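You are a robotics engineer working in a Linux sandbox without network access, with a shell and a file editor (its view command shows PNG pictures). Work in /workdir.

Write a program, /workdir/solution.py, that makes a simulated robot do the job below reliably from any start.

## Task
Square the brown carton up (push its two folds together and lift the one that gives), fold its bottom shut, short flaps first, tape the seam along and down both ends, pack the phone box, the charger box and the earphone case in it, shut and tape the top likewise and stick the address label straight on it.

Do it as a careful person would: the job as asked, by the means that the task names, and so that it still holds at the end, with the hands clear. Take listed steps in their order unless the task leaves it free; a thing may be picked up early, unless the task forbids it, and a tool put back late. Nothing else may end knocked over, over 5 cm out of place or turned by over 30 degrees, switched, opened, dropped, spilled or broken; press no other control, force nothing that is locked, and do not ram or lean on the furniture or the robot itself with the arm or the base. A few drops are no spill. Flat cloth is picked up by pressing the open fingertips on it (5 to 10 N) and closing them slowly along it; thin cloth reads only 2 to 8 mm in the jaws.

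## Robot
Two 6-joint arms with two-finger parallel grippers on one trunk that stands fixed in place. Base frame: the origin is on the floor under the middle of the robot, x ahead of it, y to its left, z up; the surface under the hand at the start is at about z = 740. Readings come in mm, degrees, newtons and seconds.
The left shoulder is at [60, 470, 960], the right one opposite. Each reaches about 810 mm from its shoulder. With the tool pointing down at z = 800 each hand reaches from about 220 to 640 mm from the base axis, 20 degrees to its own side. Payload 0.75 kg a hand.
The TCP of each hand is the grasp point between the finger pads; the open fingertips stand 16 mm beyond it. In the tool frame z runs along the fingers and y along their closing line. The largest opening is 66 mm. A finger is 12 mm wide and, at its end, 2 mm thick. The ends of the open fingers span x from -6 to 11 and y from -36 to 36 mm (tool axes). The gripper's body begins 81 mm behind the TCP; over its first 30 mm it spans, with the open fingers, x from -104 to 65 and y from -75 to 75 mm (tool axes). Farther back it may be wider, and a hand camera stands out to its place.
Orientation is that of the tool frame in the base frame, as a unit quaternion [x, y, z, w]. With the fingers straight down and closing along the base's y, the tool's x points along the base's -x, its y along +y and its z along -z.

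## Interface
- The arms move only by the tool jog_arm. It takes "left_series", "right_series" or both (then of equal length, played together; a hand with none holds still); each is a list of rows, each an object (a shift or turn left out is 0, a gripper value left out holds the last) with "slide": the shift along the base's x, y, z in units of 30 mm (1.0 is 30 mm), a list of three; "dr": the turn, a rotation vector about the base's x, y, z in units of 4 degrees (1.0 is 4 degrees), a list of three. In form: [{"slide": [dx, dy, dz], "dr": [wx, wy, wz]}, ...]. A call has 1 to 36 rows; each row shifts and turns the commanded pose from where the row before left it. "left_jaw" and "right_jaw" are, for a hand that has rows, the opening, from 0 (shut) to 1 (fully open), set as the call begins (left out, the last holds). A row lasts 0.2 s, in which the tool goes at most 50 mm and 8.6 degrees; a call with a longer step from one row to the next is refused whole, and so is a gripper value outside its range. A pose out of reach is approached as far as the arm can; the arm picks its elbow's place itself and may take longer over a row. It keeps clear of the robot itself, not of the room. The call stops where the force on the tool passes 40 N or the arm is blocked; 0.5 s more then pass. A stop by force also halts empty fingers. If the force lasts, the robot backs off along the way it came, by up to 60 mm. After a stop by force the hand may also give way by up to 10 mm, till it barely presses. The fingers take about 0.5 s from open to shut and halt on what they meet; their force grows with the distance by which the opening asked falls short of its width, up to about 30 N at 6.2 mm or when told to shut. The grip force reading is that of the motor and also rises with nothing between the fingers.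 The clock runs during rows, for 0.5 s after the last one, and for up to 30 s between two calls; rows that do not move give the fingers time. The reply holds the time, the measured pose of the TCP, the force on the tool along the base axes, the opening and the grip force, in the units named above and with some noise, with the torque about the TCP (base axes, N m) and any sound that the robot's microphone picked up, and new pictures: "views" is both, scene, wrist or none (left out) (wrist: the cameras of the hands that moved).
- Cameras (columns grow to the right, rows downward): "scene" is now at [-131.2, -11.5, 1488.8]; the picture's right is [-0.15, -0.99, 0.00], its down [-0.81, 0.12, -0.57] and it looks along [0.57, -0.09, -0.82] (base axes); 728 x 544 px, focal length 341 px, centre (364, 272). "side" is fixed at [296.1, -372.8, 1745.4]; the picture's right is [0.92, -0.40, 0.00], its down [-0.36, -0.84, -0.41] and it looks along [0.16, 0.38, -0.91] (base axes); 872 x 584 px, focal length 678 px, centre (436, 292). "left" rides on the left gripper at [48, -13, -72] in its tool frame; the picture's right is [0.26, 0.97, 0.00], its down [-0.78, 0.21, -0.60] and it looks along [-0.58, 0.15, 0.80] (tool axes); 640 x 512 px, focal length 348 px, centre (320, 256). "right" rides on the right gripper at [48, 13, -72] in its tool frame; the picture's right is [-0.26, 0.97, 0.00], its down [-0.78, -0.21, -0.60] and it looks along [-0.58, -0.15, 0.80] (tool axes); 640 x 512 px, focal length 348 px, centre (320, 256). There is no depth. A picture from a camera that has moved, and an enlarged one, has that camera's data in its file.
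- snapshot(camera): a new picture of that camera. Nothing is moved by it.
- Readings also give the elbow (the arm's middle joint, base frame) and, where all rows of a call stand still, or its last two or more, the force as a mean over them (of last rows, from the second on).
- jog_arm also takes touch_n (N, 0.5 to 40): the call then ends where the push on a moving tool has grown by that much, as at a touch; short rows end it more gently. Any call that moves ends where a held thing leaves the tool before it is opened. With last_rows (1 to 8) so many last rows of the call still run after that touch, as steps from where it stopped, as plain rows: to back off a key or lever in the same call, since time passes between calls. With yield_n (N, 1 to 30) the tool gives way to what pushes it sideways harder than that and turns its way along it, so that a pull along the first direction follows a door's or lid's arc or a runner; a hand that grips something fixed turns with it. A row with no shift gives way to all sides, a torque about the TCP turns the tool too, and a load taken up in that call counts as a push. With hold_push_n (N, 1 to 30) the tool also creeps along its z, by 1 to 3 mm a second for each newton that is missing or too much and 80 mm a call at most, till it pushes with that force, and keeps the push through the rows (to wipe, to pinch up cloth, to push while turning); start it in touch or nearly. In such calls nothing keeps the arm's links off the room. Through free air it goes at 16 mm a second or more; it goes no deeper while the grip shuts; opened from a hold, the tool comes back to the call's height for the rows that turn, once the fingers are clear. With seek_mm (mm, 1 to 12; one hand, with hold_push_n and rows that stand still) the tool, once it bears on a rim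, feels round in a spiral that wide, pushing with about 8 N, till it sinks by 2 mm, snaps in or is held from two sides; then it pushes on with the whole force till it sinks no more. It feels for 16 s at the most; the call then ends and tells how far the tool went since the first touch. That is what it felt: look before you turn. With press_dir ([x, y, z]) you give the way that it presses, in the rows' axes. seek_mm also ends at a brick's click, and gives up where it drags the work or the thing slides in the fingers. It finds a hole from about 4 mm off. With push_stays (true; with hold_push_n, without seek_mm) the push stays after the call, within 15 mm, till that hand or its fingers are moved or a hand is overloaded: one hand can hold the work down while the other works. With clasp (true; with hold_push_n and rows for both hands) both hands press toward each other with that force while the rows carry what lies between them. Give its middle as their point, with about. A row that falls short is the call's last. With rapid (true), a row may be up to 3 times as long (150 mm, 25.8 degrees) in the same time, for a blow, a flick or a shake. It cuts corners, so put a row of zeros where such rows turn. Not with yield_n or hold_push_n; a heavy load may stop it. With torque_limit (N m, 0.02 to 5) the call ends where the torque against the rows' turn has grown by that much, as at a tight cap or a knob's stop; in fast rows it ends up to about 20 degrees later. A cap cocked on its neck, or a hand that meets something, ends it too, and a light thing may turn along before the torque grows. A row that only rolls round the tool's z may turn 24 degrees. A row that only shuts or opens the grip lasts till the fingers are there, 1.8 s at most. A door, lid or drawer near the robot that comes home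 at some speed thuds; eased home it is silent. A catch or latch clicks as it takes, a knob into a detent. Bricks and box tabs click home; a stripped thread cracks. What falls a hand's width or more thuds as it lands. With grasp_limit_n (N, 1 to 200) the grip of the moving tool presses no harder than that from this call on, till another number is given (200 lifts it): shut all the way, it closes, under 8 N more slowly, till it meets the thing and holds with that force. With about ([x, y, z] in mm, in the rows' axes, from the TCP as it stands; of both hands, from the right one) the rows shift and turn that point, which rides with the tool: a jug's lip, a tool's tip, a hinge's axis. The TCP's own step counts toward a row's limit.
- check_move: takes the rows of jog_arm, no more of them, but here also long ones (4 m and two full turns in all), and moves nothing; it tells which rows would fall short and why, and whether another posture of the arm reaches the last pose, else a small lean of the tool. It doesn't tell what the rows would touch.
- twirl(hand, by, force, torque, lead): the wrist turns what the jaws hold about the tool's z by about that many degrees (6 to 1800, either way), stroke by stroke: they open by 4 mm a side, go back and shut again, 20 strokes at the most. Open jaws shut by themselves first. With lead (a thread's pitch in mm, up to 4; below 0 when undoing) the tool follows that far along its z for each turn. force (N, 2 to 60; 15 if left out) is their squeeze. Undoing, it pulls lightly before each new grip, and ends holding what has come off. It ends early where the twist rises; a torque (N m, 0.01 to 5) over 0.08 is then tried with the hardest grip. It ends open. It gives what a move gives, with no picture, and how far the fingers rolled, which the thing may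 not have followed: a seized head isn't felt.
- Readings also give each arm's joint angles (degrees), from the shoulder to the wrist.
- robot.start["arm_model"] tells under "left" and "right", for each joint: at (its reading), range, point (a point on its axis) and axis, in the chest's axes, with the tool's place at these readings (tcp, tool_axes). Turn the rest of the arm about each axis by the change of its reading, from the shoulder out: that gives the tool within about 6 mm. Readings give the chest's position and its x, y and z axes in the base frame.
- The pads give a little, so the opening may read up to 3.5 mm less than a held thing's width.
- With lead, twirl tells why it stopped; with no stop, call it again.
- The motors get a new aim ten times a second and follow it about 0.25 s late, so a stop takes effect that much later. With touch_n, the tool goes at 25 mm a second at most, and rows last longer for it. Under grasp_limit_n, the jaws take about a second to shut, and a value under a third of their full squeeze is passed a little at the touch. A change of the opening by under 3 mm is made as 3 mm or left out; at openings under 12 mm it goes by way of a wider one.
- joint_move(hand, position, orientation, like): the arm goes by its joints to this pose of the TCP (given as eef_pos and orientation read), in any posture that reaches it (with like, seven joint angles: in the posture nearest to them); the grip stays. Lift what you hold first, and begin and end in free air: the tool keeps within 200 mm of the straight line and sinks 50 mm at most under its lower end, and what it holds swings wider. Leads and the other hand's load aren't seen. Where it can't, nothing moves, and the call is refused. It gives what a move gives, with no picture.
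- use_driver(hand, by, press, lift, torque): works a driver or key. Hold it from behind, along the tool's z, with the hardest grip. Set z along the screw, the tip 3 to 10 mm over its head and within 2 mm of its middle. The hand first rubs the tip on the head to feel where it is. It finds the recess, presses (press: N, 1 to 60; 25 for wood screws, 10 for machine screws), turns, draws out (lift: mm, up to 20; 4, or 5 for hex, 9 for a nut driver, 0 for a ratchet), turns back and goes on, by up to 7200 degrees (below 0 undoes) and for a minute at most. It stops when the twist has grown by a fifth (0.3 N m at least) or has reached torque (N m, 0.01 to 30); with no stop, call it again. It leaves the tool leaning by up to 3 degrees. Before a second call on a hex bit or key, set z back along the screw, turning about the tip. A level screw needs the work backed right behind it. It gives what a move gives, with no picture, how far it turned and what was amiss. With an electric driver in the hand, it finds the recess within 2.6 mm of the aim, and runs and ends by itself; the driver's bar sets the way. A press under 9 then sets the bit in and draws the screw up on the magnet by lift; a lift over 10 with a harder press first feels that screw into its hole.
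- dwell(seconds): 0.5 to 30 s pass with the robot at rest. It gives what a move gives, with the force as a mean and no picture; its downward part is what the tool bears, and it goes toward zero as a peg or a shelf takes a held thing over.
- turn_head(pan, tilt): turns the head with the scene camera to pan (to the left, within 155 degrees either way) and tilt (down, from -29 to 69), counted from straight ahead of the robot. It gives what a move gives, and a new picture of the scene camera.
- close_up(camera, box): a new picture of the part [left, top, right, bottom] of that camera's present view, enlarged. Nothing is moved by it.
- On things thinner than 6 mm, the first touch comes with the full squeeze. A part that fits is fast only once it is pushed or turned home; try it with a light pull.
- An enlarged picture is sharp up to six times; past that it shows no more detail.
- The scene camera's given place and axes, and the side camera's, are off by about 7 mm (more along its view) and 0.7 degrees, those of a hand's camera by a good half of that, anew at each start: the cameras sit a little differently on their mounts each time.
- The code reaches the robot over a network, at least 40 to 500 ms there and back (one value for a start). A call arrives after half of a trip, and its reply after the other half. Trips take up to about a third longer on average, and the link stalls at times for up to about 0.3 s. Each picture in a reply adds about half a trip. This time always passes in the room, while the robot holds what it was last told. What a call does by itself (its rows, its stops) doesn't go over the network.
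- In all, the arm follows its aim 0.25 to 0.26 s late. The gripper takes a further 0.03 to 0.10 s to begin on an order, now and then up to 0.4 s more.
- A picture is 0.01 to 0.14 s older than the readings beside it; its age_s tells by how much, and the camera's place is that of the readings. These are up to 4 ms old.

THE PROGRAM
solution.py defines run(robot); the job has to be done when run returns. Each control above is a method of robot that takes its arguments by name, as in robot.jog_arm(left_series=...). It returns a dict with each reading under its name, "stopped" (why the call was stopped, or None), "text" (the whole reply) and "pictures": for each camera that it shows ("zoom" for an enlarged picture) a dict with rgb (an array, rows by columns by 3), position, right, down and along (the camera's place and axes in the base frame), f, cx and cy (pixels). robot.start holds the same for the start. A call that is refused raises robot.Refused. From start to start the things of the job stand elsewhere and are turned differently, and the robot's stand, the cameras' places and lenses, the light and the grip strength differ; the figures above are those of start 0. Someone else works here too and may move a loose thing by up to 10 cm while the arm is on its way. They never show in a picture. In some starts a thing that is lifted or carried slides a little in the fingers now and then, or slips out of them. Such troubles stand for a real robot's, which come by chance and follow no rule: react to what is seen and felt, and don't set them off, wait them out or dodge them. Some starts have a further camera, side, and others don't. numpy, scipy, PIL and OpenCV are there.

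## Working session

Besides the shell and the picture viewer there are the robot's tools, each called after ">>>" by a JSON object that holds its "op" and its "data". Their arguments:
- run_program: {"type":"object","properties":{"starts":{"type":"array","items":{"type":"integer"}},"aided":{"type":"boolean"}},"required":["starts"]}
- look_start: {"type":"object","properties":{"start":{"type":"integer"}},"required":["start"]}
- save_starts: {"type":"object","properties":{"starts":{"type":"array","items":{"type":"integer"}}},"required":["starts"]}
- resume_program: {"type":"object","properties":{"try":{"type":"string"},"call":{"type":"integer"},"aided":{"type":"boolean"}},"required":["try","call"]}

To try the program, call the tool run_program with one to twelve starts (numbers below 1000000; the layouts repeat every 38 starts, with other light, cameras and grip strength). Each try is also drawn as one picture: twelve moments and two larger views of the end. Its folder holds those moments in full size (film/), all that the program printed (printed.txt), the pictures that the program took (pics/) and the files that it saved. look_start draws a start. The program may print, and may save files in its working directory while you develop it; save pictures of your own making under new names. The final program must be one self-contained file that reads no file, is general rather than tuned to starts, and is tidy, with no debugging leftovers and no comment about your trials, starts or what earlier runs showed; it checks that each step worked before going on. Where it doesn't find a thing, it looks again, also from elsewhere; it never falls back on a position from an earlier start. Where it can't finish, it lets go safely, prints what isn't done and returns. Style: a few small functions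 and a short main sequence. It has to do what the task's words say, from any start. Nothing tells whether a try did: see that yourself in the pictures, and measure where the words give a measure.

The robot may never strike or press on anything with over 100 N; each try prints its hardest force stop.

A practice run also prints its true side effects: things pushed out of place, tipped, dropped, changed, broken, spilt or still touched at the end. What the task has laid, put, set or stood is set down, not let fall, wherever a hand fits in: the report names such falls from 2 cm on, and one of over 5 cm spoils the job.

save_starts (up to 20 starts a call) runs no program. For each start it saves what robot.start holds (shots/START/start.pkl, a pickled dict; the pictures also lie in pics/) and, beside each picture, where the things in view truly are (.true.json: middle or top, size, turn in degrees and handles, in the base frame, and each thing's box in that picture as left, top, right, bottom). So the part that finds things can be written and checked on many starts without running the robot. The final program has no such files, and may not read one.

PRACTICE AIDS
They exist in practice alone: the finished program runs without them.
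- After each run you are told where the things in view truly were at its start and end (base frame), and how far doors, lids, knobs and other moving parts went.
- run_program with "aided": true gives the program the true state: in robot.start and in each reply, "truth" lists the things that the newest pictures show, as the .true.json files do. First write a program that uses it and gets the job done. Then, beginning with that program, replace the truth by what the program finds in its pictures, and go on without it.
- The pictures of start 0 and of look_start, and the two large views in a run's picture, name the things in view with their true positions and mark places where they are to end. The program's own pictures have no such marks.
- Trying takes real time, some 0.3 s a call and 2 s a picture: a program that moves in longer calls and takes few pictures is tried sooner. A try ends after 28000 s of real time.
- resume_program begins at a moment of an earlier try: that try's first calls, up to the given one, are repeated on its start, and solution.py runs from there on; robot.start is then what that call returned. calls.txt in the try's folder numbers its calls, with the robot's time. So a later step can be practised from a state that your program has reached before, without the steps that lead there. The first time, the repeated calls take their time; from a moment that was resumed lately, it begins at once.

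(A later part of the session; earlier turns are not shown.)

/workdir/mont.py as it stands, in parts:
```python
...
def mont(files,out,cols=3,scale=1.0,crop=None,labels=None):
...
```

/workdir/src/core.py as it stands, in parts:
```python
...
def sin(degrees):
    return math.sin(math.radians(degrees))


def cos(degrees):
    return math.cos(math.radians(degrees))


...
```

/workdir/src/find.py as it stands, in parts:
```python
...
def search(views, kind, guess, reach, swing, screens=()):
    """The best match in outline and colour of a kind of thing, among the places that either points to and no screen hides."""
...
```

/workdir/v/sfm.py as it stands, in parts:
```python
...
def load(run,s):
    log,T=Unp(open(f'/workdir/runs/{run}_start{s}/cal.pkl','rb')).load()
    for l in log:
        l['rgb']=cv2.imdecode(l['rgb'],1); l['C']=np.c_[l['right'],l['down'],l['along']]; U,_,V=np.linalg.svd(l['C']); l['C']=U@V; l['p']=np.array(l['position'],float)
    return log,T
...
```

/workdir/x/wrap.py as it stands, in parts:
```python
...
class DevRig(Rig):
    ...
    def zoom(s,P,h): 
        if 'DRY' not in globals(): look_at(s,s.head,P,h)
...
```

View /workdir/runs/140_start67/film.png

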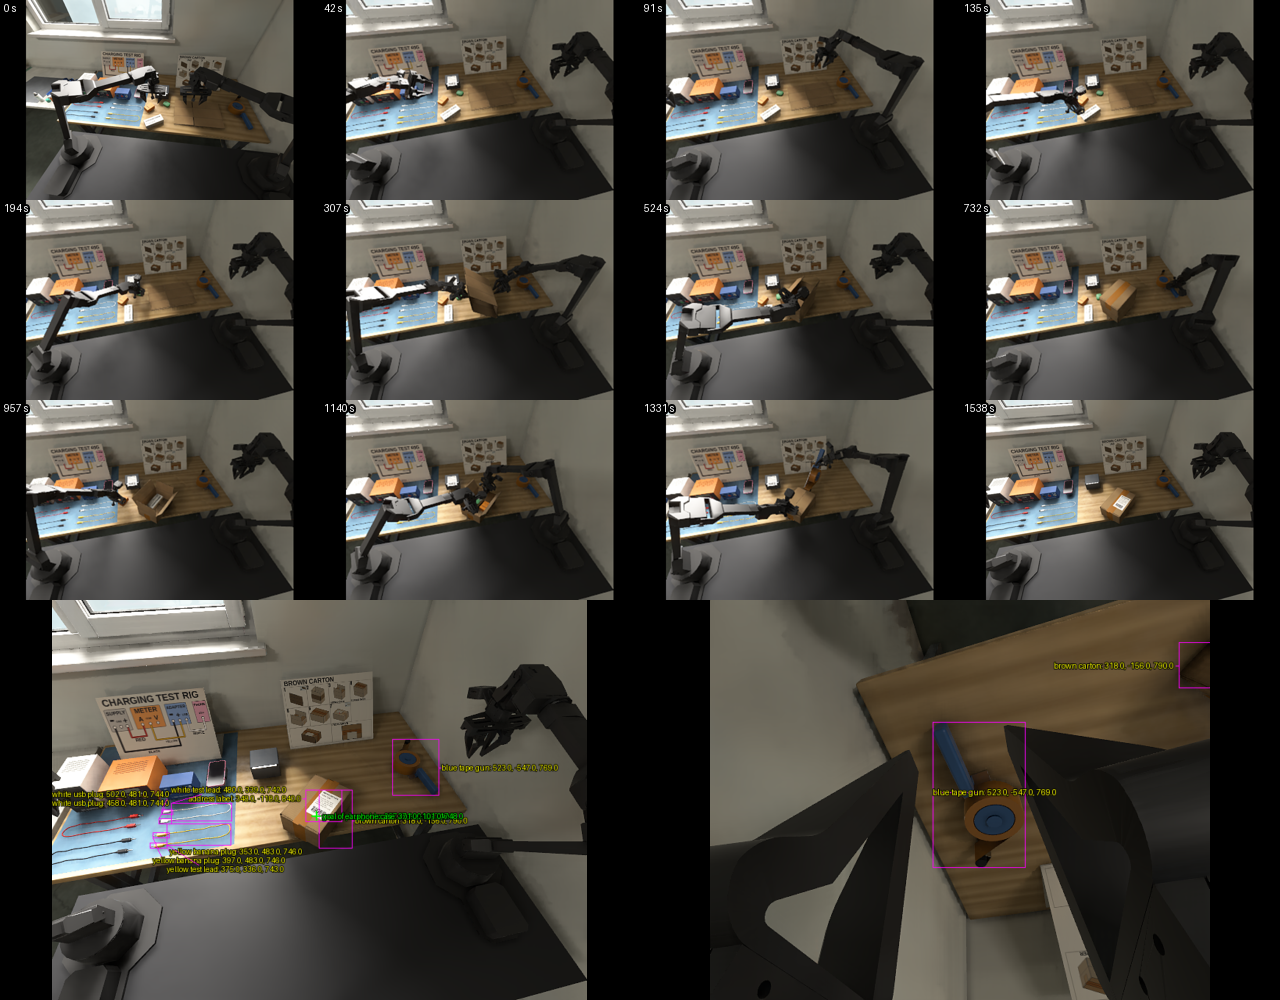

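```bash
cd /workdir; ls runs/140_start67/pics | grep png | tr '\n' ' '; ls runs/140_start67/film; cat z.sh; cat mont.py; cat src/job.py
```

```text
000_left.png 000_right.png 000_scene.png 000_side.png 002_scene.png 003_zoom.png 004_zoom.png 005_zoom.png 009_left.png 012_left.png 014_left.png 016_left.png 019_left.png 021_left.png 024_left.png 027_left.png 029_left.png 032_left.png 037_right.png 039_right.png 042_right.png 044_right.png 047_right.png 049_right.png 052_right.png 054_right.png 057_right.png 059_right.png 064_scene.png 065_zoom.png 066_zoom.png 067_zoom.png 069_zoom.png 070_zoom.png 071_zoom.png 075_left.png 080_left.png 102_zoom.png 104_left.png 110_left.png 132_zoom.png 143_zoom.png 172_zoom.png 188_zoom.png 201_zoom.png 214_zoom.png 230_zoom.png 243_zoom.png 256_zoom.png 266_zoom.png 277_zoom.png 280_right.png 292_zoom.png 293_left.png 336_zoom.png 337_zoom.png 338_zoom.png 340_left.png 343_right.png 357_zoom.png 370_zoom.png 395_zoom.png 397_left.png 402_left.png 413_zoom.png 423_zoom.png 424_zoom.png 426_left.png 430_left.png 441_zoom.png 450_zoom.png 451_zoom.png 453_left.png 458_left.png 467_zoom.png 477_zoom.png 478_zoom.png 490_zoom.png 502_zoom.png 518_zoom.png 535_zoom.png 547_zoom.png 554_zoom.png 566_zoom.png 568_right.png 581_zoom.png 582_left.png 628_zoom.png 629_zoom.png 630_zoom.png 632_left.png 635_right.png 637_zoom.png 639_left.png 687_zoom.png 688_zoom.png 00_0s.png
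01_42s.png
02_91s.png
03_135s.png
04_194s.png
05_307s.png
06_524s.png
07_732s.png
08_957s.png
09_1140s.png
10_1331s.png
11_1538s.png
#!/bin/bash
# z.sh cols scale [regex] [lastN]: montage of the last run's pictures
cd /workdir; d=${RUN:-$(ls -d runs/* | tail -1)}; rm -f tmp/a.png
f=$(ls $d/pics/*.png 2>/dev/null | grep -E "${3:-zoom}" | grep -v /000_ | tail -n ${4:-100})
[ -z "$f" ] && f=$(ls $d/film/*.png | tail -n 3)
python3 mont.py tmp/a.png $1 $2 $f
import sys
from PIL import Image, ImageDraw
def mont(files,out,cols=3,scale=1.0,crop=None,labels=None):
    ims=[Image.open(f).convert('RGB') for f in files]
    if crop: ims=[i.crop(crop) for i in ims]
    w=int(max(i.width for i in ims)*scale);h=int(max(i.height for i in ims)*scale)
    rows=(len(ims)+cols-1)//cols
    M=Image.new('RGB',(w*cols,h*rows))
    for k,i in enumerate(ims):
        i=i.resize((int(i.width*scale),int(i.height*scale)),Image.LANCZOS)
        d=ImageDraw.Draw(i); t=labels[k] if labels else '/'.join(files[k].split('/')[-3:])
        d.rectangle([0,0,6*len(t)+4,12],fill=(0,0,0)); d.text((2,0),t,fill=(255,255,0))
        M.paste(i,((k%cols)*w,(k//cols)*h))
    M.save(out)
if __name__=='__main__':
    out=sys.argv[1];cols=int(sys.argv[2]);scale=float(sys.argv[3])
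    mont(sys.argv[4:],out,cols,scale)
# ---------------------------------------------------------------- the job

def let_go(rig):
    """Sets down what the hands still hold, and draws them back from what they touch."""
    for arm in rig.arms:
        with suppress(Trouble):
            if arm.load:
                rig.feel({arm: -Z}, most=arm.pose.p[2] - TABLE)
        arm.release()
        with suppress(Trouble):
            rig.move({arm: arm.pose}, jaws={arm: max(30, arm.width + 12)}, rest=3, grasp_limit_n=200)
            if arm.pose.p[2] < TABLE + 260:
                rig.move({arm: [arm.raised(backed_off(arm.pose, 30), 20), arm.raised(backed_off(arm.pose, 60), 70)]}, speed=15)
    with suppress(Trouble):
        rig.retire()


def find_carton(rig):
    scene = rig.scene
    if scene.box:
        find_box(rig, scene.box._replace(taped=False), *SIDES)
    elif scene.carton:
        find_loose_carton(rig)
        for name in STOWAGE:
            find(rig, name, scene.goods[name].centre if name in scene.goods else None)


def look_again(rig):
    """Finds the carton after trouble, and brings the tape gun back if it was dropped."""
    find_carton(rig)
    if rig.scene.gun_home:
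        bring_gun_home(rig)
        find_carton(rig)


def attempt(rig, step):
    """Tells whether a step worked; after trouble it is taken up again from what is then seen."""
    for retry in range(4):
        try:
            if retry:
                look_again(rig)
            step(rig)
            return True
        except Exception as trouble:
            print(f'Trouble: {trouble}'); dev_trouble(rig,trouble)
            let_go(rig)
    return False


STEPS = {
    'calibrate the arms': calibrate,
    'find the things': survey,
    'square the carton up': square_up,
    'shut and tape its bottom': lambda rig: seal(rig, fold_bottom),
    'turn it over': turn_over,
    **{f'pack the {name}': partial(pack_good, name=name) for name in STOWAGE},
    'shut and tape its top': lambda rig: seal(rig, fold_top),
    'stick the label on': stick_label,
}


def run(robot):
    rig = Rig(robot)
    for done, step in enumerate(STEPS.values()):
        if not attempt(rig, step):
            print('Not done: ' + ', '.join(list(STEPS)[done:]))
            return
    print('The carton is packed, taped and labelled.')
```

```bash
cd /workdir; cat > ver.py <<'E'
import sys,glob,os,re
from mont import mont
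from PIL import Image
# for each try: the tape-check pictures (bottom, top) and the last label zoom
def picks(d):
    fs=sorted(glob.glob(d+'/pics/*.png'))
    kind=[re.search(r'_(\w+)\.png',os.path.basename(f)).group(1) for f in fs]
    out=[]
    for i in range(len(fs)-4):
        if kind[i:i+5]==['zoom','zoom','zoom','left','right']:
            out.append([fs[i+2],fs[i+3],fs[i+4]])
    z=[f for f,k in zip(fs,kind) if k=='zoom']
    return out,z[-1]
files=[]
for d in sys.argv[1:]:
    o,l=picks(d)
    print(d,len(o))
    o=o[-2:]
    for g in o: files+=g
    files.append(l)
mont(files,'tmp/a.png',7,0.36,labels=[f.split('/')[-3][4:]+' '+os.path.basename(f)[:-4] for f in files])
E
python3 ver.py runs/140_start{67,68,69,70}; python3 -c "
from PIL import Image; print(Image.open('/workdir/tmp/a.png').size)"
```

```text
runs/140_start67 2
runs/140_start68 2
runs/140_start69 2
runs/140_start70 2
(1834, 780)
```

View /workdir/tmp/a.png

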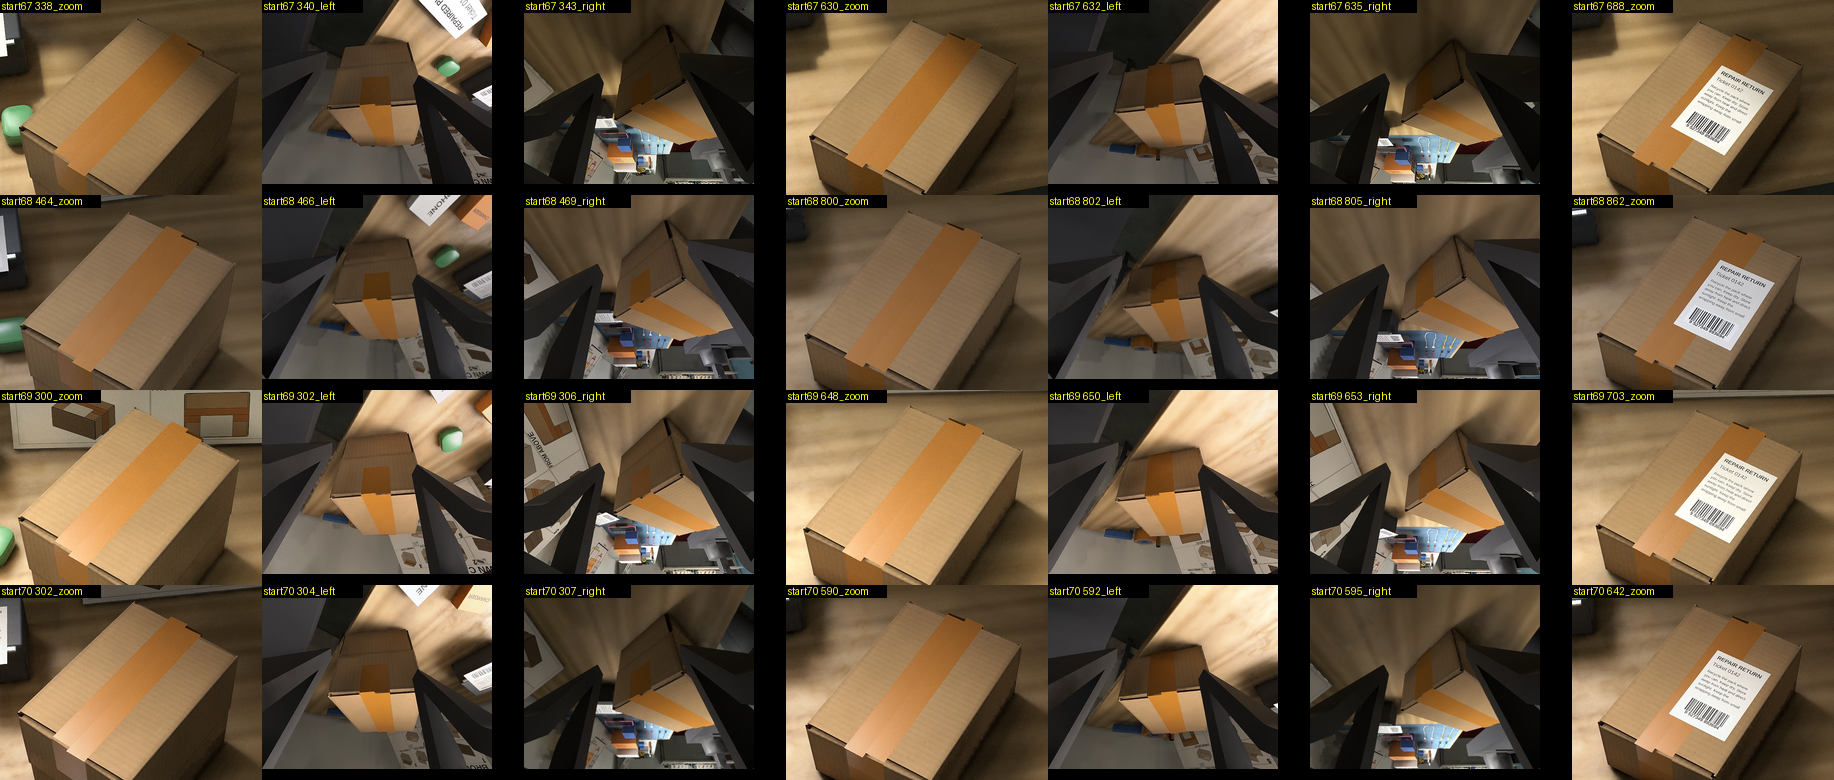

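```bash
cd /workdir; python3 ver.py runs/140_start{71,75,41,53}; cat ortho.py | head -30; cat runs/140_start67/pics/688_zoom.json
```

```text
runs/140_start71 2
runs/140_start75 2
runs/140_start41 2
runs/140_start53 2
exec(open('/workdir/dev/lib.py').read())
import pickle
from PIL import Image
def ortho(p,z=740,x0=150,x1=850,y0=-750,y1=350,s=2.):
    xs=np.arange(x1,x0,-s); ys=np.arange(y1,y0,-s); P=np.stack(np.broadcast_arrays(xs[:,None],ys[None],z),-1)
    uv=proj(p,P).astype(np.float32); return cv2.remap(p['rgb'],uv[...,0],uv[...,1],cv2.INTER_LINEAR)
if __name__=='__main__':
    import sys
    ims=[]
    for s in map(int,sys.argv[1:]):
        d=pickle.load(open(f'shots/{s}/start.pkl','rb')); im=ortho(d['pictures'].get('side') or d['pictures']['scene'],s=2.5)
        im=np.clip(255*(im/255.)**0.7,0,255).astype(np.uint8)
        for x in range(200,850,100): cv2.line(im,(0,int((850-x)/2.5)),(999,int((850-x)/2.5)),(0,255,255) if x==400 else (0,120,120),1)
        for y in range(-700,350,100): cv2.line(im,(int((350-y)/2.5),0),(int((350-y)/2.5),999),(0,255,255) if y==0 else (0,120,120),1)
        cv2.putText(im,str(s),(4,18),0,0.6,(255,255,0),2); ims.append(im)
    Image.fromarray(np.vstack([np.hstack(ims[i:i+4]) for i in range(0,len(ims),4)])).save('tmp/a.png')
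{"position": [-123.4, -16.3, 1486.3], "right": [-0.1922, -0.9814, 0.0], "down": [-0.7743, 0.1516, -0.6144], "along": [0.603, -0.1181, -0.789], "f": 1894.8, "cx": 384.5, "cy": 263.2, "age_s": 0.027}
```

View /workdir/tmp/a.png

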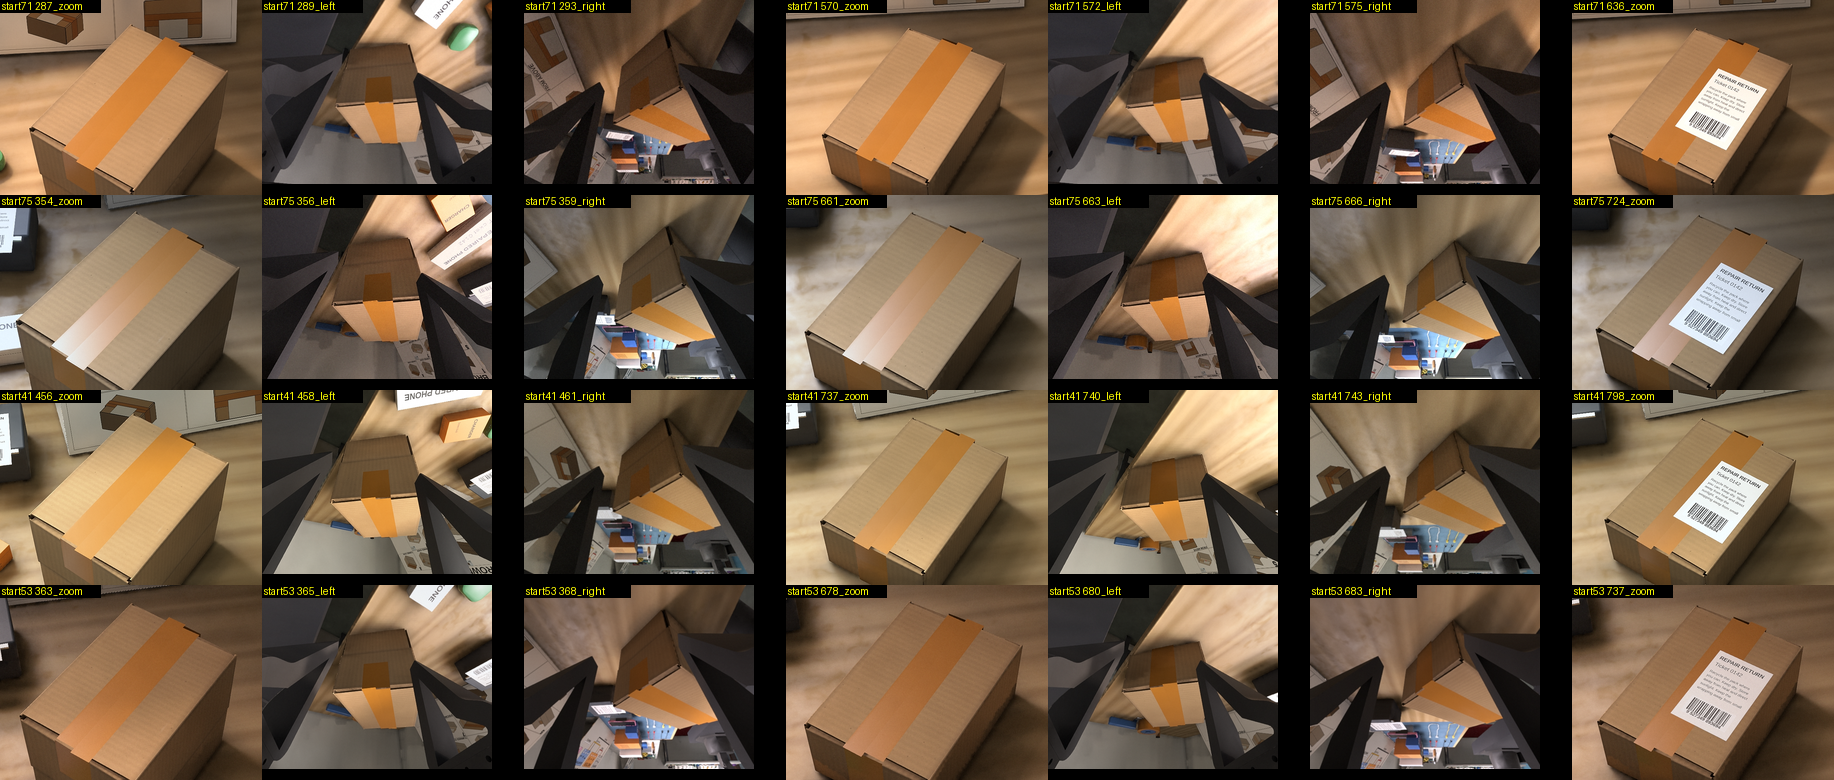

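```bash
cd /workdir; cat > rect.py <<'E'
import sys,glob,json,numpy as np,cv2
from PIL import Image
ims=[]
for d in sys.argv[1:]:
    f=sorted(glob.glob(d+'/pics/*zoom.png'))[-1]
    c=json.load(open(f[:-4]+'.json')); rgb=np.array(Image.open(f).convert('RGB'))
    P0=np.array(c['position']);R=np.array([c['right'],c['down'],c['along']])
    # centre = ray through picture centre at z=840
    h,w=rgb.shape[:2]
    r=R.T@np.array([(w/2-c['cx'])/c['f'],(h/2-c['cy'])/c['f'],1]); C=P0+r*(840-P0[2])/r[2]
    a=np.radians(-45); t=np.array([np.cos(a),np.sin(a),0]); n=np.array([-t[1],t[0],0])
    us=np.arange(-170,170,.8); vs=np.arange(130,-130,-.8)
    P=C+us[None,:,None]*t+vs[:,None,None]*n
    q=(P-P0)@R.T; uv=(q[...,:2]/q[...,2:]*c['f']+[c['cx'],c['cy']]).astype(np.float32)
    im=cv2.remap(rgb,uv[...,0],uv[...,1],cv2.INTER_LINEAR)
    cv2.putText(im,d.split('start')[-1],(4,18),0,0.6,(255,255,0),2); ims.append(im)
while len(ims)%4: ims.append(np.zeros_like(ims[0]))
Image.fromarray(np.vstack([np.hstack(ims[i:i+4]) for i in range(0,len(ims),4)])).save('tmp/b.png')
E
python3 rect.py runs/140_start*; for d in runs/140_*; do echo == $d; cut -d' ' -f4- $d/calls.txt | sort | uniq -c | sort -rn | head -12 | tr '\n' ';'; echo; done
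```

```text
== runs/140_start41
    622 jog_arm;     58 close_up;     49 snapshot;      8 dwell;      1 turn_head;
== runs/140_start53
    578 jog_arm;     55 close_up;     40 snapshot;      7 dwell;      1 turn_head;
== runs/140_start67
    534 jog_arm;     51 close_up;     40 snapshot;      7 dwell;      1 turn_head;
== runs/140_start68
    680 jog_arm;     60 close_up;     52 snapshot;      8 dwell;      1 turn_head;
== runs/140_start69
    546 jog_arm;     54 close_up;     40 snapshot;      8 dwell;      1 turn_head;
== runs/140_start70
    492 jog_arm;     50 close_up;     38 snapshot;      7 dwell;      1 turn_head;
== runs/140_start71
    490 jog_arm;     49 close_up;     36 snapshot;      7 dwell;      1 turn_head;
== runs/140_start75
    558 jog_arm;     56 close_up;     44 snapshot;      7 dwell;      1 turn_head;
```

View /workdir/tmp/b.png

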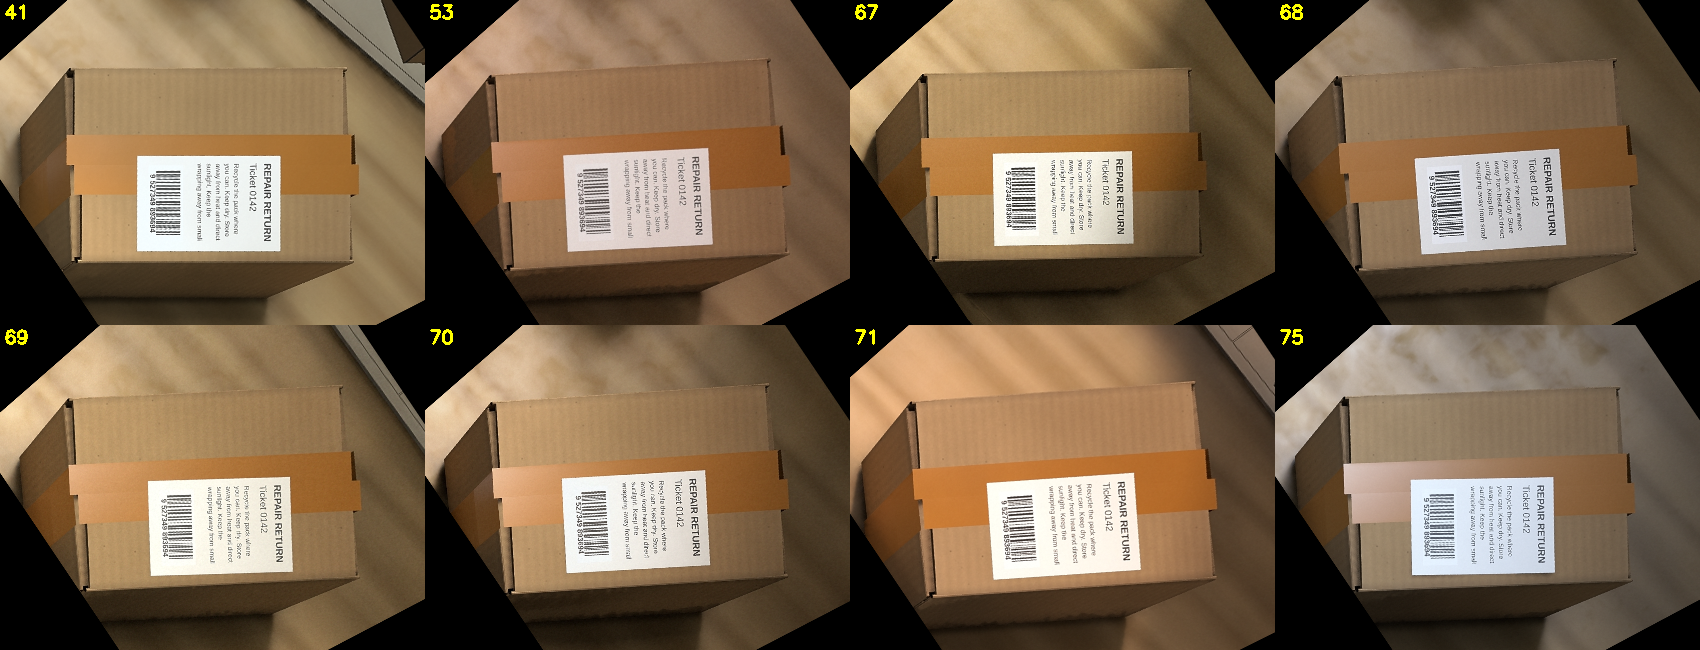

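>>> {"op": "run_program", "data": {"starts": [76,77,80,83,84,85,86,88,90,95,98,104]}}

```text
start 76: the program ran to its end; ended at 1373 s after 625 calls; force stops 0; side effects: none; picture: runs/141_start76/film.png
truly, at the start (base frame, mm): brown carton middle [483.0, -125.0, 742.0], turned -128.0 degrees; phone box middle [328.0, 123.0, 757.0], turned -90.0 degrees; brown carton inside top [450.0, -99.0, 818.0], turned -128.0 degrees; charger box middle [413.0, 190.0, 757.0], turned -1.0 degrees; earphone case middle [442.0, 81.0, 752.0], turned -47.0 degrees; address label middle [587.0, 176.0, 815.0], turned -54.0 degrees; brown carton back bottom flap middle [323.0, -190.0, 751.0], turned to 0.0 degrees (shut 90.0, open 0.0); brown carton front bottom flap middle [415.0, -72.0, 742.0], turned to 0.0 degrees (shut 90.0, open 0.0); brown carton left bottom flap middle [440.0, -47.0, 748.0], turned to 0.0 degrees (shut 90.0, open 0.0); brown carton back wall middle [391.0, -243.0, 751.0], turned to 178.0 degrees (shut 90.0, open 0.0); brown carton left wall middle [505.0, -97.0, 748.0], turned to 2.0 degrees (shut 90.0, open 0.0); yellow test lead middle [325.0, 387.0, 743.0]; brown carton back top flap middle [459.0, -296.0, 751.0], turned to 0.0 degrees (shut 90.0, open 0.0); label feeder middle [608.0, 192.0, 777.0], turned -54.0 degrees; brown carton front top flap middle [551.0, -178.0, 742.0], turned to 0.0 degrees (shut 90.0, open 0.0); brown carton left top flap middle [570.0, -148.0, 748.0], turned to 0.0 degrees (shut 90.0, open 0.0)
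truly, at the end (base frame, mm): brown carton middle [322.0, -153.0, 790.0], turned 139.0 degrees; phone box middle [422.0, -87.0, 764.0], turned -44.0 degrees; brown carton inside top [373.0, -95.0, 748.0], turned 139.0 degrees; charger box middle [359.0, -134.0, 763.0], turned 47.0 degrees; earphone case middle [392.0, -73.0, 791.0], turned -40.0 degrees; address label middle [351.0, -111.0, 840.0], turned -131.0 degrees; yellow banana plug middle [303.0, 534.0, 746.0], turned 0.0 degrees; yellow banana plug middle [347.0, 534.0, 746.0], turned 0.0 degrees; white usb plug middle [408.0, 532.0, 744.0], turned 0.0 degrees; yellow test lead middle [325.0, 387.0, 743.0]; white usb plug middle [452.0, 531.0, 744.0], turned 0.0 degrees; white test lead middle [430.0, 389.0, 742.0]; blue tape gun middle [543.0, -459.0, 769.0], turned 18.0 degrees
truly, parts that move: brown carton back bottom flap turns from 90 (shut) to 0 (open) degrees: 0 at the start, -28.7 to 90.5 on the way, 90 at the end; brown carton front bottom flap turns from 90 (shut) to 0 (open) degrees: 0 at the start, -7.4 to 90.4 on the way, 90 at the end; brown carton left bottom flap turns from 90 (shut) to 0 (open) degrees: 0 at the start, 0 to 151.2 on the way, 89.7 at the end; brown carton back wall turns from 90 (shut) to 0 (open) degrees: 178 at the start, 45.3 to 178 on the way, 92.6 at the end; brown carton left wall turns from 90 (shut) to 0 (open) degrees: 2 at the start, 2 to 134.7 on the way, 87.4 at the end; brown carton back top flap turns from 90 (shut) to 0 (open) degrees: 0 at the start, -59.4 to 90.5 on the way, 90.2 at the end; brown carton front top flap turns from 90 (shut) to 0 (open) degrees: 0 at the start, -61.1 to 90.4 on the way, 90.3 at the end; brown carton left top flap turns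 from 90 (shut) to 0 (open) degrees: 0 at the start, -0.9 to 133.1 on the way, 90 at the end
The carton is packed, taped and labelled.

start 77: the program ran to its end; ended at 1768 s after 698 calls; force stops 0; side effects: none; picture: runs/141_start77/film.png
truly, at the start (base frame, mm): brown carton middle [386.0, -165.0, 742.0], turned -80.0 degrees; phone box middle [320.0, 109.0, 757.0], turned -91.0 degrees; brown carton inside top [344.0, -172.0, 818.0], turned -80.0 degrees; charger box middle [411.0, 189.0, 757.0], turned 90.0 degrees; earphone case middle [487.0, 89.0, 752.0], turned 59.0 degrees; address label middle [611.0, 140.0, 815.0], turned -71.0 degrees; brown carton left bottom flap middle [299.0, -144.0, 748.0], turned to 0.0 degrees (shut 90.0, open 0.0); brown carton front bottom flap middle [301.0, -180.0, 742.0], turned to 0.0 degrees (shut 90.0, open 0.0); brown carton left wall middle [380.0, -130.0, 748.0], turned to 2.0 degrees (shut 90.0, open 0.0); brown carton left top flap middle [461.0, -116.0, 748.0], turned to 0.0 degrees (shut 90.0, open 0.0); brown carton back bottom flap middle [327.0, -327.0, 751.0], turned to 0.0 degrees (shut 90.0, open 0.0); brown carton front top flap middle [471.0, -150.0, 742.0], turned to 0.0 degrees (shut 90.0, open 0.0); brown carton back wall middle [412.0, -313.0, 751.0], turned to 178.0 degrees (shut 90.0, open 0.0); yellow test lead middle [325.0, 386.0, 743.0]; label feeder middle [635.0, 148.0, 777.0], turned -71.0 degrees; brown carton back top flap middle [497.0, -298.0, 751.0], turned to 0.0 degrees (shut 90.0, open 0.0)
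truly, at the end (base frame, mm): brown carton middle [326.0, -162.0, 790.0], turned 138.0 degrees; phone box middle [427.0, -97.0, 764.0], turned 132.0 degrees; brown carton inside top [377.0, -105.0, 748.0], turned 138.0 degrees; charger box middle [364.0, -144.0, 763.0], turned 45.0 degrees; earphone case middle [400.0, -84.0, 793.0], turned 46.0 degrees; address label middle [348.0, -126.0, 840.0], turned -133.0 degrees; yellow banana plug middle [303.0, 533.0, 746.0], turned 0.0 degrees; yellow banana plug middle [347.0, 533.0, 746.0], turned 0.0 degrees; white usb plug middle [408.0, 531.0, 744.0], turned 0.0 degrees; yellow test lead middle [325.0, 386.0, 743.0]; white usb plug middle [452.0, 531.0, 744.0], turned 0.0 degrees; white test lead middle [430.0, 389.0, 742.0]; blue tape gun middle [496.0, -474.0, 769.0], turned -16.0 degrees
truly, parts that move: brown carton left bottom flap turns from 90 (shut) to 0 (open) degrees: 0 at the start, 0 to 151.8 on the way, 89.7 at the end; brown carton front bottom flap turns from 90 (shut) to 0 (open) degrees: 0 at the start, -5.2 to 90.4 on the way, 90 at the end; brown carton left wall turns from 90 (shut) to 0 (open) degrees: 2 at the start, 2 to 135 on the way, 87.4 at the end; brown carton left top flap turns from 90 (shut) to 0 (open) degrees: 0 at the start, 0 to 130.2 on the way, 89.9 at the end; brown carton back bottom flap turns from 90 (shut) to 0 (open) degrees: 0 at the start, -17.4 to 90.5 on the way, 90 at the end; brown carton front top flap turns from 90 (shut) to 0 (open) degrees: 0 at the start, -61.8 to 90.4 on the way, 90.3 at the end; brown carton back wall turns from 90 (shut) to 0 (open) degrees: 178 at the start, 45 to 178 on the way, 92.6 at the end; brown carton back top flap turns from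 90 (shut) to 0 (open) degrees: 0 at the start, -55.2 to 90.5 on the way, 90.2 at the end
The carton is packed, taped and labelled.

start 80: the program ran to its end; ended at 1436 s after 635 calls; force stops 0; side effects: none; picture: runs/141_start80/film.png
truly, at the start (base frame, mm): brown carton middle [435.0, -110.0, 742.0], turned -86.0 degrees; phone box middle [349.0, 200.0, 757.0], turned -137.0 degrees; brown carton inside top [393.0, -113.0, 818.0], turned -86.0 degrees; charger box middle [480.0, 216.0, 757.0], turned -115.0 degrees; earphone case middle [480.0, 74.0, 752.0], turned 12.0 degrees; address label middle [616.0, 122.0, 815.0], turned -87.0 degrees; brown carton left bottom flap middle [351.0, -81.0, 748.0], turned to 0.0 degrees (shut 90.0, open 0.0); brown carton front bottom flap middle [349.0, -116.0, 742.0], turned to 0.0 degrees (shut 90.0, open 0.0); brown carton left wall middle [433.0, -75.0, 748.0], turned to 2.0 degrees (shut 90.0, open 0.0); brown carton back bottom flap middle [360.0, -266.0, 751.0], turned to 0.0 degrees (shut 90.0, open 0.0); brown carton back wall middle [446.0, -259.0, 751.0], turned to 178.0 degrees (shut 90.0, open 0.0); brown carton left top flap middle [515.0, -69.0, 748.0], turned to 0.0 degrees (shut 90.0, open 0.0); brown carton front top flap middle [521.0, -103.0, 742.0], turned to 0.0 degrees (shut 90.0, open 0.0); yellow test lead middle [325.0, 386.0, 743.0]; brown carton back top flap middle [532.0, -253.0, 751.0], turned to 0.0 degrees (shut 90.0, open 0.0); white test lead middle [430.0, 389.0, 742.0]
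truly, at the end (base frame, mm): brown carton middle [321.0, -162.0, 790.0], turned 138.0 degrees; phone box middle [420.0, -94.0, 764.0], turned -44.0 degrees; brown carton inside top [373.0, -105.0, 748.0], turned 138.0 degrees; charger box middle [358.0, -144.0, 763.0], turned -133.0 degrees; earphone case middle [392.0, -83.0, 793.0], turned 137.0 degrees; address label middle [352.0, -116.0, 840.0], turned -132.0 degrees; yellow banana plug middle [303.0, 533.0, 746.0], turned 0.0 degrees; yellow banana plug middle [347.0, 533.0, 746.0], turned 0.0 degrees; white usb plug middle [408.0, 531.0, 744.0], turned 0.0 degrees; yellow test lead middle [325.0, 386.0, 743.0]; white usb plug middle [452.0, 531.0, 744.0], turned 0.0 degrees; white test lead middle [430.0, 389.0, 742.0]; blue tape gun middle [504.0, -450.0, 769.0], turned 12.0 degrees
truly, parts that move: brown carton left bottom flap turns from 90 (shut) to 0 (open) degrees: 0 at the start, 0 to 151.9 on the way, 89.7 at the end; brown carton front bottom flap turns from 90 (shut) to 0 (open) degrees: 0 at the start, -6.4 to 90.4 on the way, 90 at the end; brown carton left wall turns from 90 (shut) to 0 (open) degrees: 2 at the start, 2 to 135 on the way, 87.5 at the end; brown carton back bottom flap turns from 90 (shut) to 0 (open) degrees: 0 at the start, -20.2 to 90.5 on the way, 90 at the end; brown carton back wall turns from 90 (shut) to 0 (open) degrees: 178 at the start, 45 to 178 on the way, 92.5 at the end; brown carton left top flap turns from 90 (shut) to 0 (open) degrees: 0 at the start, -1.1 to 132.9 on the way, 90 at the end; brown carton front top flap turns from 90 (shut) to 0 (open) degrees: 0 at the start, -64.9 to 90.4 on the way, 90.3 at the end; brown carton back top flap turns from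 90 (shut) to 0 (open) degrees: 0 at the start, -58.7 to 90.4 on the way, 90.2 at the end
The carton is packed, taped and labelled.

start 83: the program ran to its end; ended at 1529 s after 604 calls; force stops 0; side effects: none; picture: runs/141_start83/film.png
truly, at the start (base frame, mm): brown carton middle [413.0, -63.0, 742.0], turned -54.0 degrees; phone box middle [307.0, 148.0, 757.0], turned -93.0 degrees; brown carton inside top [378.0, -88.0, 818.0], turned -54.0 degrees; charger box middle [534.0, 250.0, 757.0], turned 63.0 degrees; earphone case middle [401.0, 192.0, 752.0], turned 71.0 degrees; address label middle [629.0, 109.0, 815.0], turned -72.0 degrees; brown carton left bottom flap middle [325.0, -83.0, 748.0], turned to 0.0 degrees (shut 90.0, open 0.0); brown carton front bottom flap middle [342.0, -114.0, 742.0], turned to 0.0 degrees (shut 90.0, open 0.0); brown carton left wall middle [392.0, -35.0, 748.0], turned to 2.0 degrees (shut 90.0, open 0.0); brown carton left top flap middle [459.0, 13.0, 748.0], turned to 0.0 degrees (shut 90.0, open 0.0); brown carton front top flap middle [483.0, -13.0, 742.0], turned to 0.0 degrees (shut 90.0, open 0.0); brown carton back bottom flap middle [430.0, -235.0, 751.0], turned to 0.0 degrees (shut 90.0, open 0.0); brown carton back wall middle [500.0, -185.0, 751.0], turned to 178.0 degrees (shut 90.0, open 0.0); yellow test lead middle [325.0, 386.0, 743.0]; white test lead middle [430.0, 389.0, 742.0]; brown carton back top flap middle [570.0, -135.0, 751.0], turned to 0.0 degrees (shut 90.0, open 0.0)
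truly, at the end (base frame, mm): brown carton middle [314.0, -158.0, 790.0], turned 137.0 degrees; phone box middle [414.0, -90.0, 764.0], turned -46.0 degrees; brown carton inside top [366.0, -102.0, 748.0], turned 137.0 degrees; charger box middle [352.0, -140.0, 763.0], turned 47.0 degrees; address label middle [344.0, -124.0, 840.0], turned -134.0 degrees; yellow banana plug middle [303.0, 533.0, 746.0], turned 0.0 degrees; yellow banana plug middle [347.0, 533.0, 746.0], turned 0.0 degrees; white usb plug middle [408.0, 531.0, 744.0], turned 0.0 degrees; yellow test lead middle [325.0, 386.0, 743.0]; white usb plug middle [452.0, 531.0, 744.0], turned 0.0 degrees; white test lead middle [430.0, 389.0, 742.0]; blue tape gun middle [562.0, -525.0, 769.0], turned 1.0 degrees
truly, parts that move: brown carton left bottom flap turns from 90 (shut) to 0 (open) degrees: 0 at the start, -0.6 to 151.2 on the way, 89.7 at the end; brown carton front bottom flap turns from 90 (shut) to 0 (open) degrees: 0 at the start, -1 to 90.4 on the way, 90 at the end; brown carton left wall turns from 90 (shut) to 0 (open) degrees: 2 at the start, 2 to 135 on the way, 87.5 at the end; brown carton left top flap turns from 90 (shut) to 0 (open) degrees: 0 at the start, -0.4 to 132.9 on the way, 90 at the end; brown carton front top flap turns from 90 (shut) to 0 (open) degrees: 0 at the start, -60.8 to 90.4 on the way, 90.3 at the end; brown carton back bottom flap turns from 90 (shut) to 0 (open) degrees: 0 at the start, -18.9 to 90.5 on the way, 90 at the end; brown carton back wall turns from 90 (shut) to 0 (open) degrees: 178 at the start, 45 to 178 on the way, 92.5 at the end; brown carton back top flap turns from 90 (shut) to 0 (open) degrees: 0 at the start, -59.4 to 90.5 on the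 way, 90.3 at the end
The carton is packed, taped and labelled.

start 84: the program ran to its end; ended at 5435 s after 2251 calls; force stops 1, the hardest at 40 N; side effects: none; picture: runs/141_start84/film.png
truly, at the start (base frame, mm): brown carton middle [512.0, -218.0, 742.0], turned -83.0 degrees; phone box middle [405.0, -26.0, 757.0], turned -9.0 degrees; brown carton inside top [470.0, -223.0, 818.0], turned -83.0 degrees; charger box middle [395.0, 119.0, 757.0], turned 35.0 degrees; earphone case middle [499.0, 131.0, 752.0], turned 18.0 degrees; address label middle [558.0, 1.0, 815.0], turned -78.0 degrees; brown carton left bottom flap middle [426.0, -193.0, 748.0], turned to 0.0 degrees (shut 90.0, open 0.0); brown carton front bottom flap middle [426.0, -228.0, 742.0], turned to 0.0 degrees (shut 90.0, open 0.0); brown carton back bottom flap middle [443.0, -377.0, 751.0], turned to 0.0 degrees (shut 90.0, open 0.0); brown carton left wall middle [507.0, -183.0, 748.0], turned to 2.0 degrees (shut 90.0, open 0.0); brown carton back wall middle [529.0, -367.0, 751.0], turned to 178.0 degrees (shut 90.0, open 0.0); brown carton left top flap middle [589.0, -173.0, 748.0], turned to 0.0 degrees (shut 90.0, open 0.0); yellow test lead middle [375.0, 286.0, 743.0]; brown carton front top flap middle [597.0, -208.0, 742.0], turned to 0.0 degrees (shut 90.0, open 0.0); brown carton back top flap middle [615.0, -357.0, 751.0], turned to 0.0 degrees (shut 90.0, open 0.0); label feeder middle [583.0, 6.0, 777.0], turned -78.0 degrees
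truly, at the end (base frame, mm): brown carton middle [325.0, -253.0, 791.0], turned 137.0 degrees; phone box middle [440.0, 85.0, 757.0], turned -133.0 degrees; brown carton inside top [377.0, -197.0, 749.0], turned 137.0 degrees; charger box middle [321.0, 130.0, 757.0], turned 0.0 degrees; earphone case middle [578.0, 149.0, 752.0], turned -90.0 degrees; address label middle [558.0, 12.0, 815.0], turned -83.0 degrees; brown carton front top flap middle [311.0, -267.0, 872.0], turned to -30.2 degrees (shut 90.0, open 0.0); yellow banana plug middle [353.0, 433.0, 746.0], turned 0.0 degrees; yellow banana plug middle [397.0, 434.0, 746.0], turned 0.0 degrees; brown carton left top flap middle [456.0, -272.0, 874.0], turned to -0.2 degrees (shut 90.0, open 0.0); white usb plug middle [458.0, 431.0, 744.0], turned 0.0 degrees; blue tape gun middle [489.0, -582.0, 769.0], turned -3.0 degrees; white usb plug middle [502.0, 431.0, 744.0], turned 0.0 degrees; yellow test lead middle [375.0, 287.0, 743.0]; brown carton left wall middle [457.0, -271.0, 791.0], turned to 87.6 degrees (shut 90.0, open 0.0); white test lead middle [480.0, 289.0, 742.0]
truly, parts that move: brown carton left bottom flap turns from 90 (shut) to 0 (open) degrees: 0 at the start, -1.1 to 150.1 on the way, 89.7 at the end; brown carton front bottom flap turns from 90 (shut) to 0 (open) degrees: 0 at the start, -6.9 to 90.4 on the way, 88.9 at the end; brown carton back bottom flap turns from 90 (shut) to 0 (open) degrees: 0 at the start, -21.2 to 90.4 on the way, 88.9 at the end; brown carton left wall turns from 90 (shut) to 0 (open) degrees: 2 at the start, 2 to 135 on the way, 87.6 at the end; brown carton back wall turns from 90 (shut) to 0 (open) degrees: 178 at the start, 45 to 178 on the way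, 92.4 at the end; brown carton left top flap turns from 90 (shut) to 0 (open) degrees: 0 at the start, -0.8 to 0.4 on the way, -0.2 at the end; brown carton front top flap turns from 90 (shut) to 0 (open) degrees: 0 at the start, -61.8 to 2.4 on the way, -30.2 at the end; brown carton back top flap turns from 90 (shut) to 0 (open) degrees: 0 at the start, -65.7 to 2.8 on the way, -30.3 at the end
Trouble: the flat carton does not slide
Trouble: stopped in row 5 (right hand): the force on the tool passed its limit at 40 N (the readings are from after the stop); the commanded pose is now the measured one
Trouble: the flat carton does not slide
Trouble: the phone box cannot be picked up
Trouble: the phone box cannot be picked up
Trouble: the phone box cannot be picked up
Trouble: the phone box cannot be picked up
Not done: pack the phone box, pack the charger box, pack the earphone case, shut and tape its top, stick the label on

start 85: the program ran to its end; ended at 1521 s after 606 calls; force stops 0; side effects: none; picture: runs/141_start85/film.png
truly, at the start (base frame, mm): brown carton middle [458.0, -107.0, 742.0], turned -61.0 degrees; phone box middle [322.0, 185.0, 757.0], turned -105.0 degrees; brown carton inside top [421.0, -127.0, 818.0], turned -61.0 degrees; charger box middle [441.0, 238.0, 757.0], turned 64.0 degrees; earphone case middle [444.0, 109.0, 752.0], turned 170.0 degrees; address label middle [625.0, 103.0, 815.0], turned -91.0 degrees; brown carton left bottom flap middle [369.0, -117.0, 748.0], turned to 0.0 degrees (shut 90.0, open 0.0); brown carton front bottom flap middle [383.0, -149.0, 742.0], turned to 0.0 degrees (shut 90.0, open 0.0); brown carton left wall middle [441.0, -76.0, 748.0], turned to 2.0 degrees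 (shut 90.0, open 0.0); brown carton left top flap middle [513.0, -36.0, 748.0], turned to 0.0 degrees (shut 90.0, open 0.0); brown carton front top flap middle [533.0, -65.0, 742.0], turned to 0.0 degrees (shut 90.0, open 0.0); brown carton back bottom flap middle [456.0, -280.0, 751.0], turned to 0.0 degrees (shut 90.0, open 0.0); brown carton back wall middle [531.0, -238.0, 751.0], turned to 178.0 degrees (shut 90.0, open 0.0); yellow test lead middle [325.0, 386.0, 743.0]; brown carton back top flap middle [607.0, -195.0, 751.0], turned to 0.0 degrees (shut 90.0, open 0.0); white test lead middle [430.0, 389.0, 742.0]
truly, at the end (base frame, mm): brown carton middle [320.0, -159.0, 790.0], turned 138.0 degrees; phone box middle [420.0, -90.0, 764.0], turned -42.0 degrees; brown carton inside top [371.0, -102.0, 748.0], turned 138.0 degrees; charger box middle [360.0, -143.0, 763.0], turned 43.0 degrees; earphone case middle [394.0, -83.0, 793.0], turned -132.0 degrees; address label middle [347.0, -121.0, 840.0], turned -132.0 degrees; yellow banana plug middle [303.0, 533.0, 746.0], turned 0.0 degrees; yellow banana plug middle [347.0, 533.0, 746.0], turned 0.0 degrees; white usb plug middle [408.0, 531.0, 744.0], turned 0.0 degrees; yellow test lead middle [325.0, 386.0, 743.0]; white usb plug middle [452.0, 531.0, 744.0], turned 0.0 degrees; white test lead middle [430.0, 389.0, 742.0]; blue tape gun middle [548.0, -495.0, 769.0], turned 2.0 degrees
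truly, parts that move: brown carton left bottom flap turns from 90 (shut) to 0 (open) degrees: 0 at the start, 0 to 151.6 on the way, 89.7 at the end; brown carton front bottom flap turns from 90 (shut) to 0 (open) degrees: 0 at the start, -4.8 to 90.4 on the way, 90 at the end; brown carton left wall turns from 90 (shut) to 0 (open) degrees: 2 at the start, 2 to 135 on the way, 87.5 at the end; brown carton left top flap turns from 90 (shut) to 0 (open) degrees: 0 at the start, 0 to 132.3 on the way, 89.9 at the end; brown carton front top flap turns from 90 (shut) to 0 (open) degrees: 0 at the start, -60.3 to 90.4 on the way, 90.2 at the end; brown carton back bottom flap turns from 90 (shut) to 0 (open) degrees: 0 at the start, -19.3 to 90.5 on the way, 90 at the end; brown carton back wall turns from 90 (shut) to 0 (open) degrees: 178 at the start, 45 to 178 on the way, 92.5 at the end; brown carton back top flap turns from 90 (shut) to 0 (open) degrees: 0 at the start, -60.2 to 90.5 on the way, 90.2 at the end
The carton is packed, taped and labelled.

start 86: the program ran to its end; ended at 1424 s after 602 calls; force stops 0; side effects: none; picture: runs/141_start86/film.png
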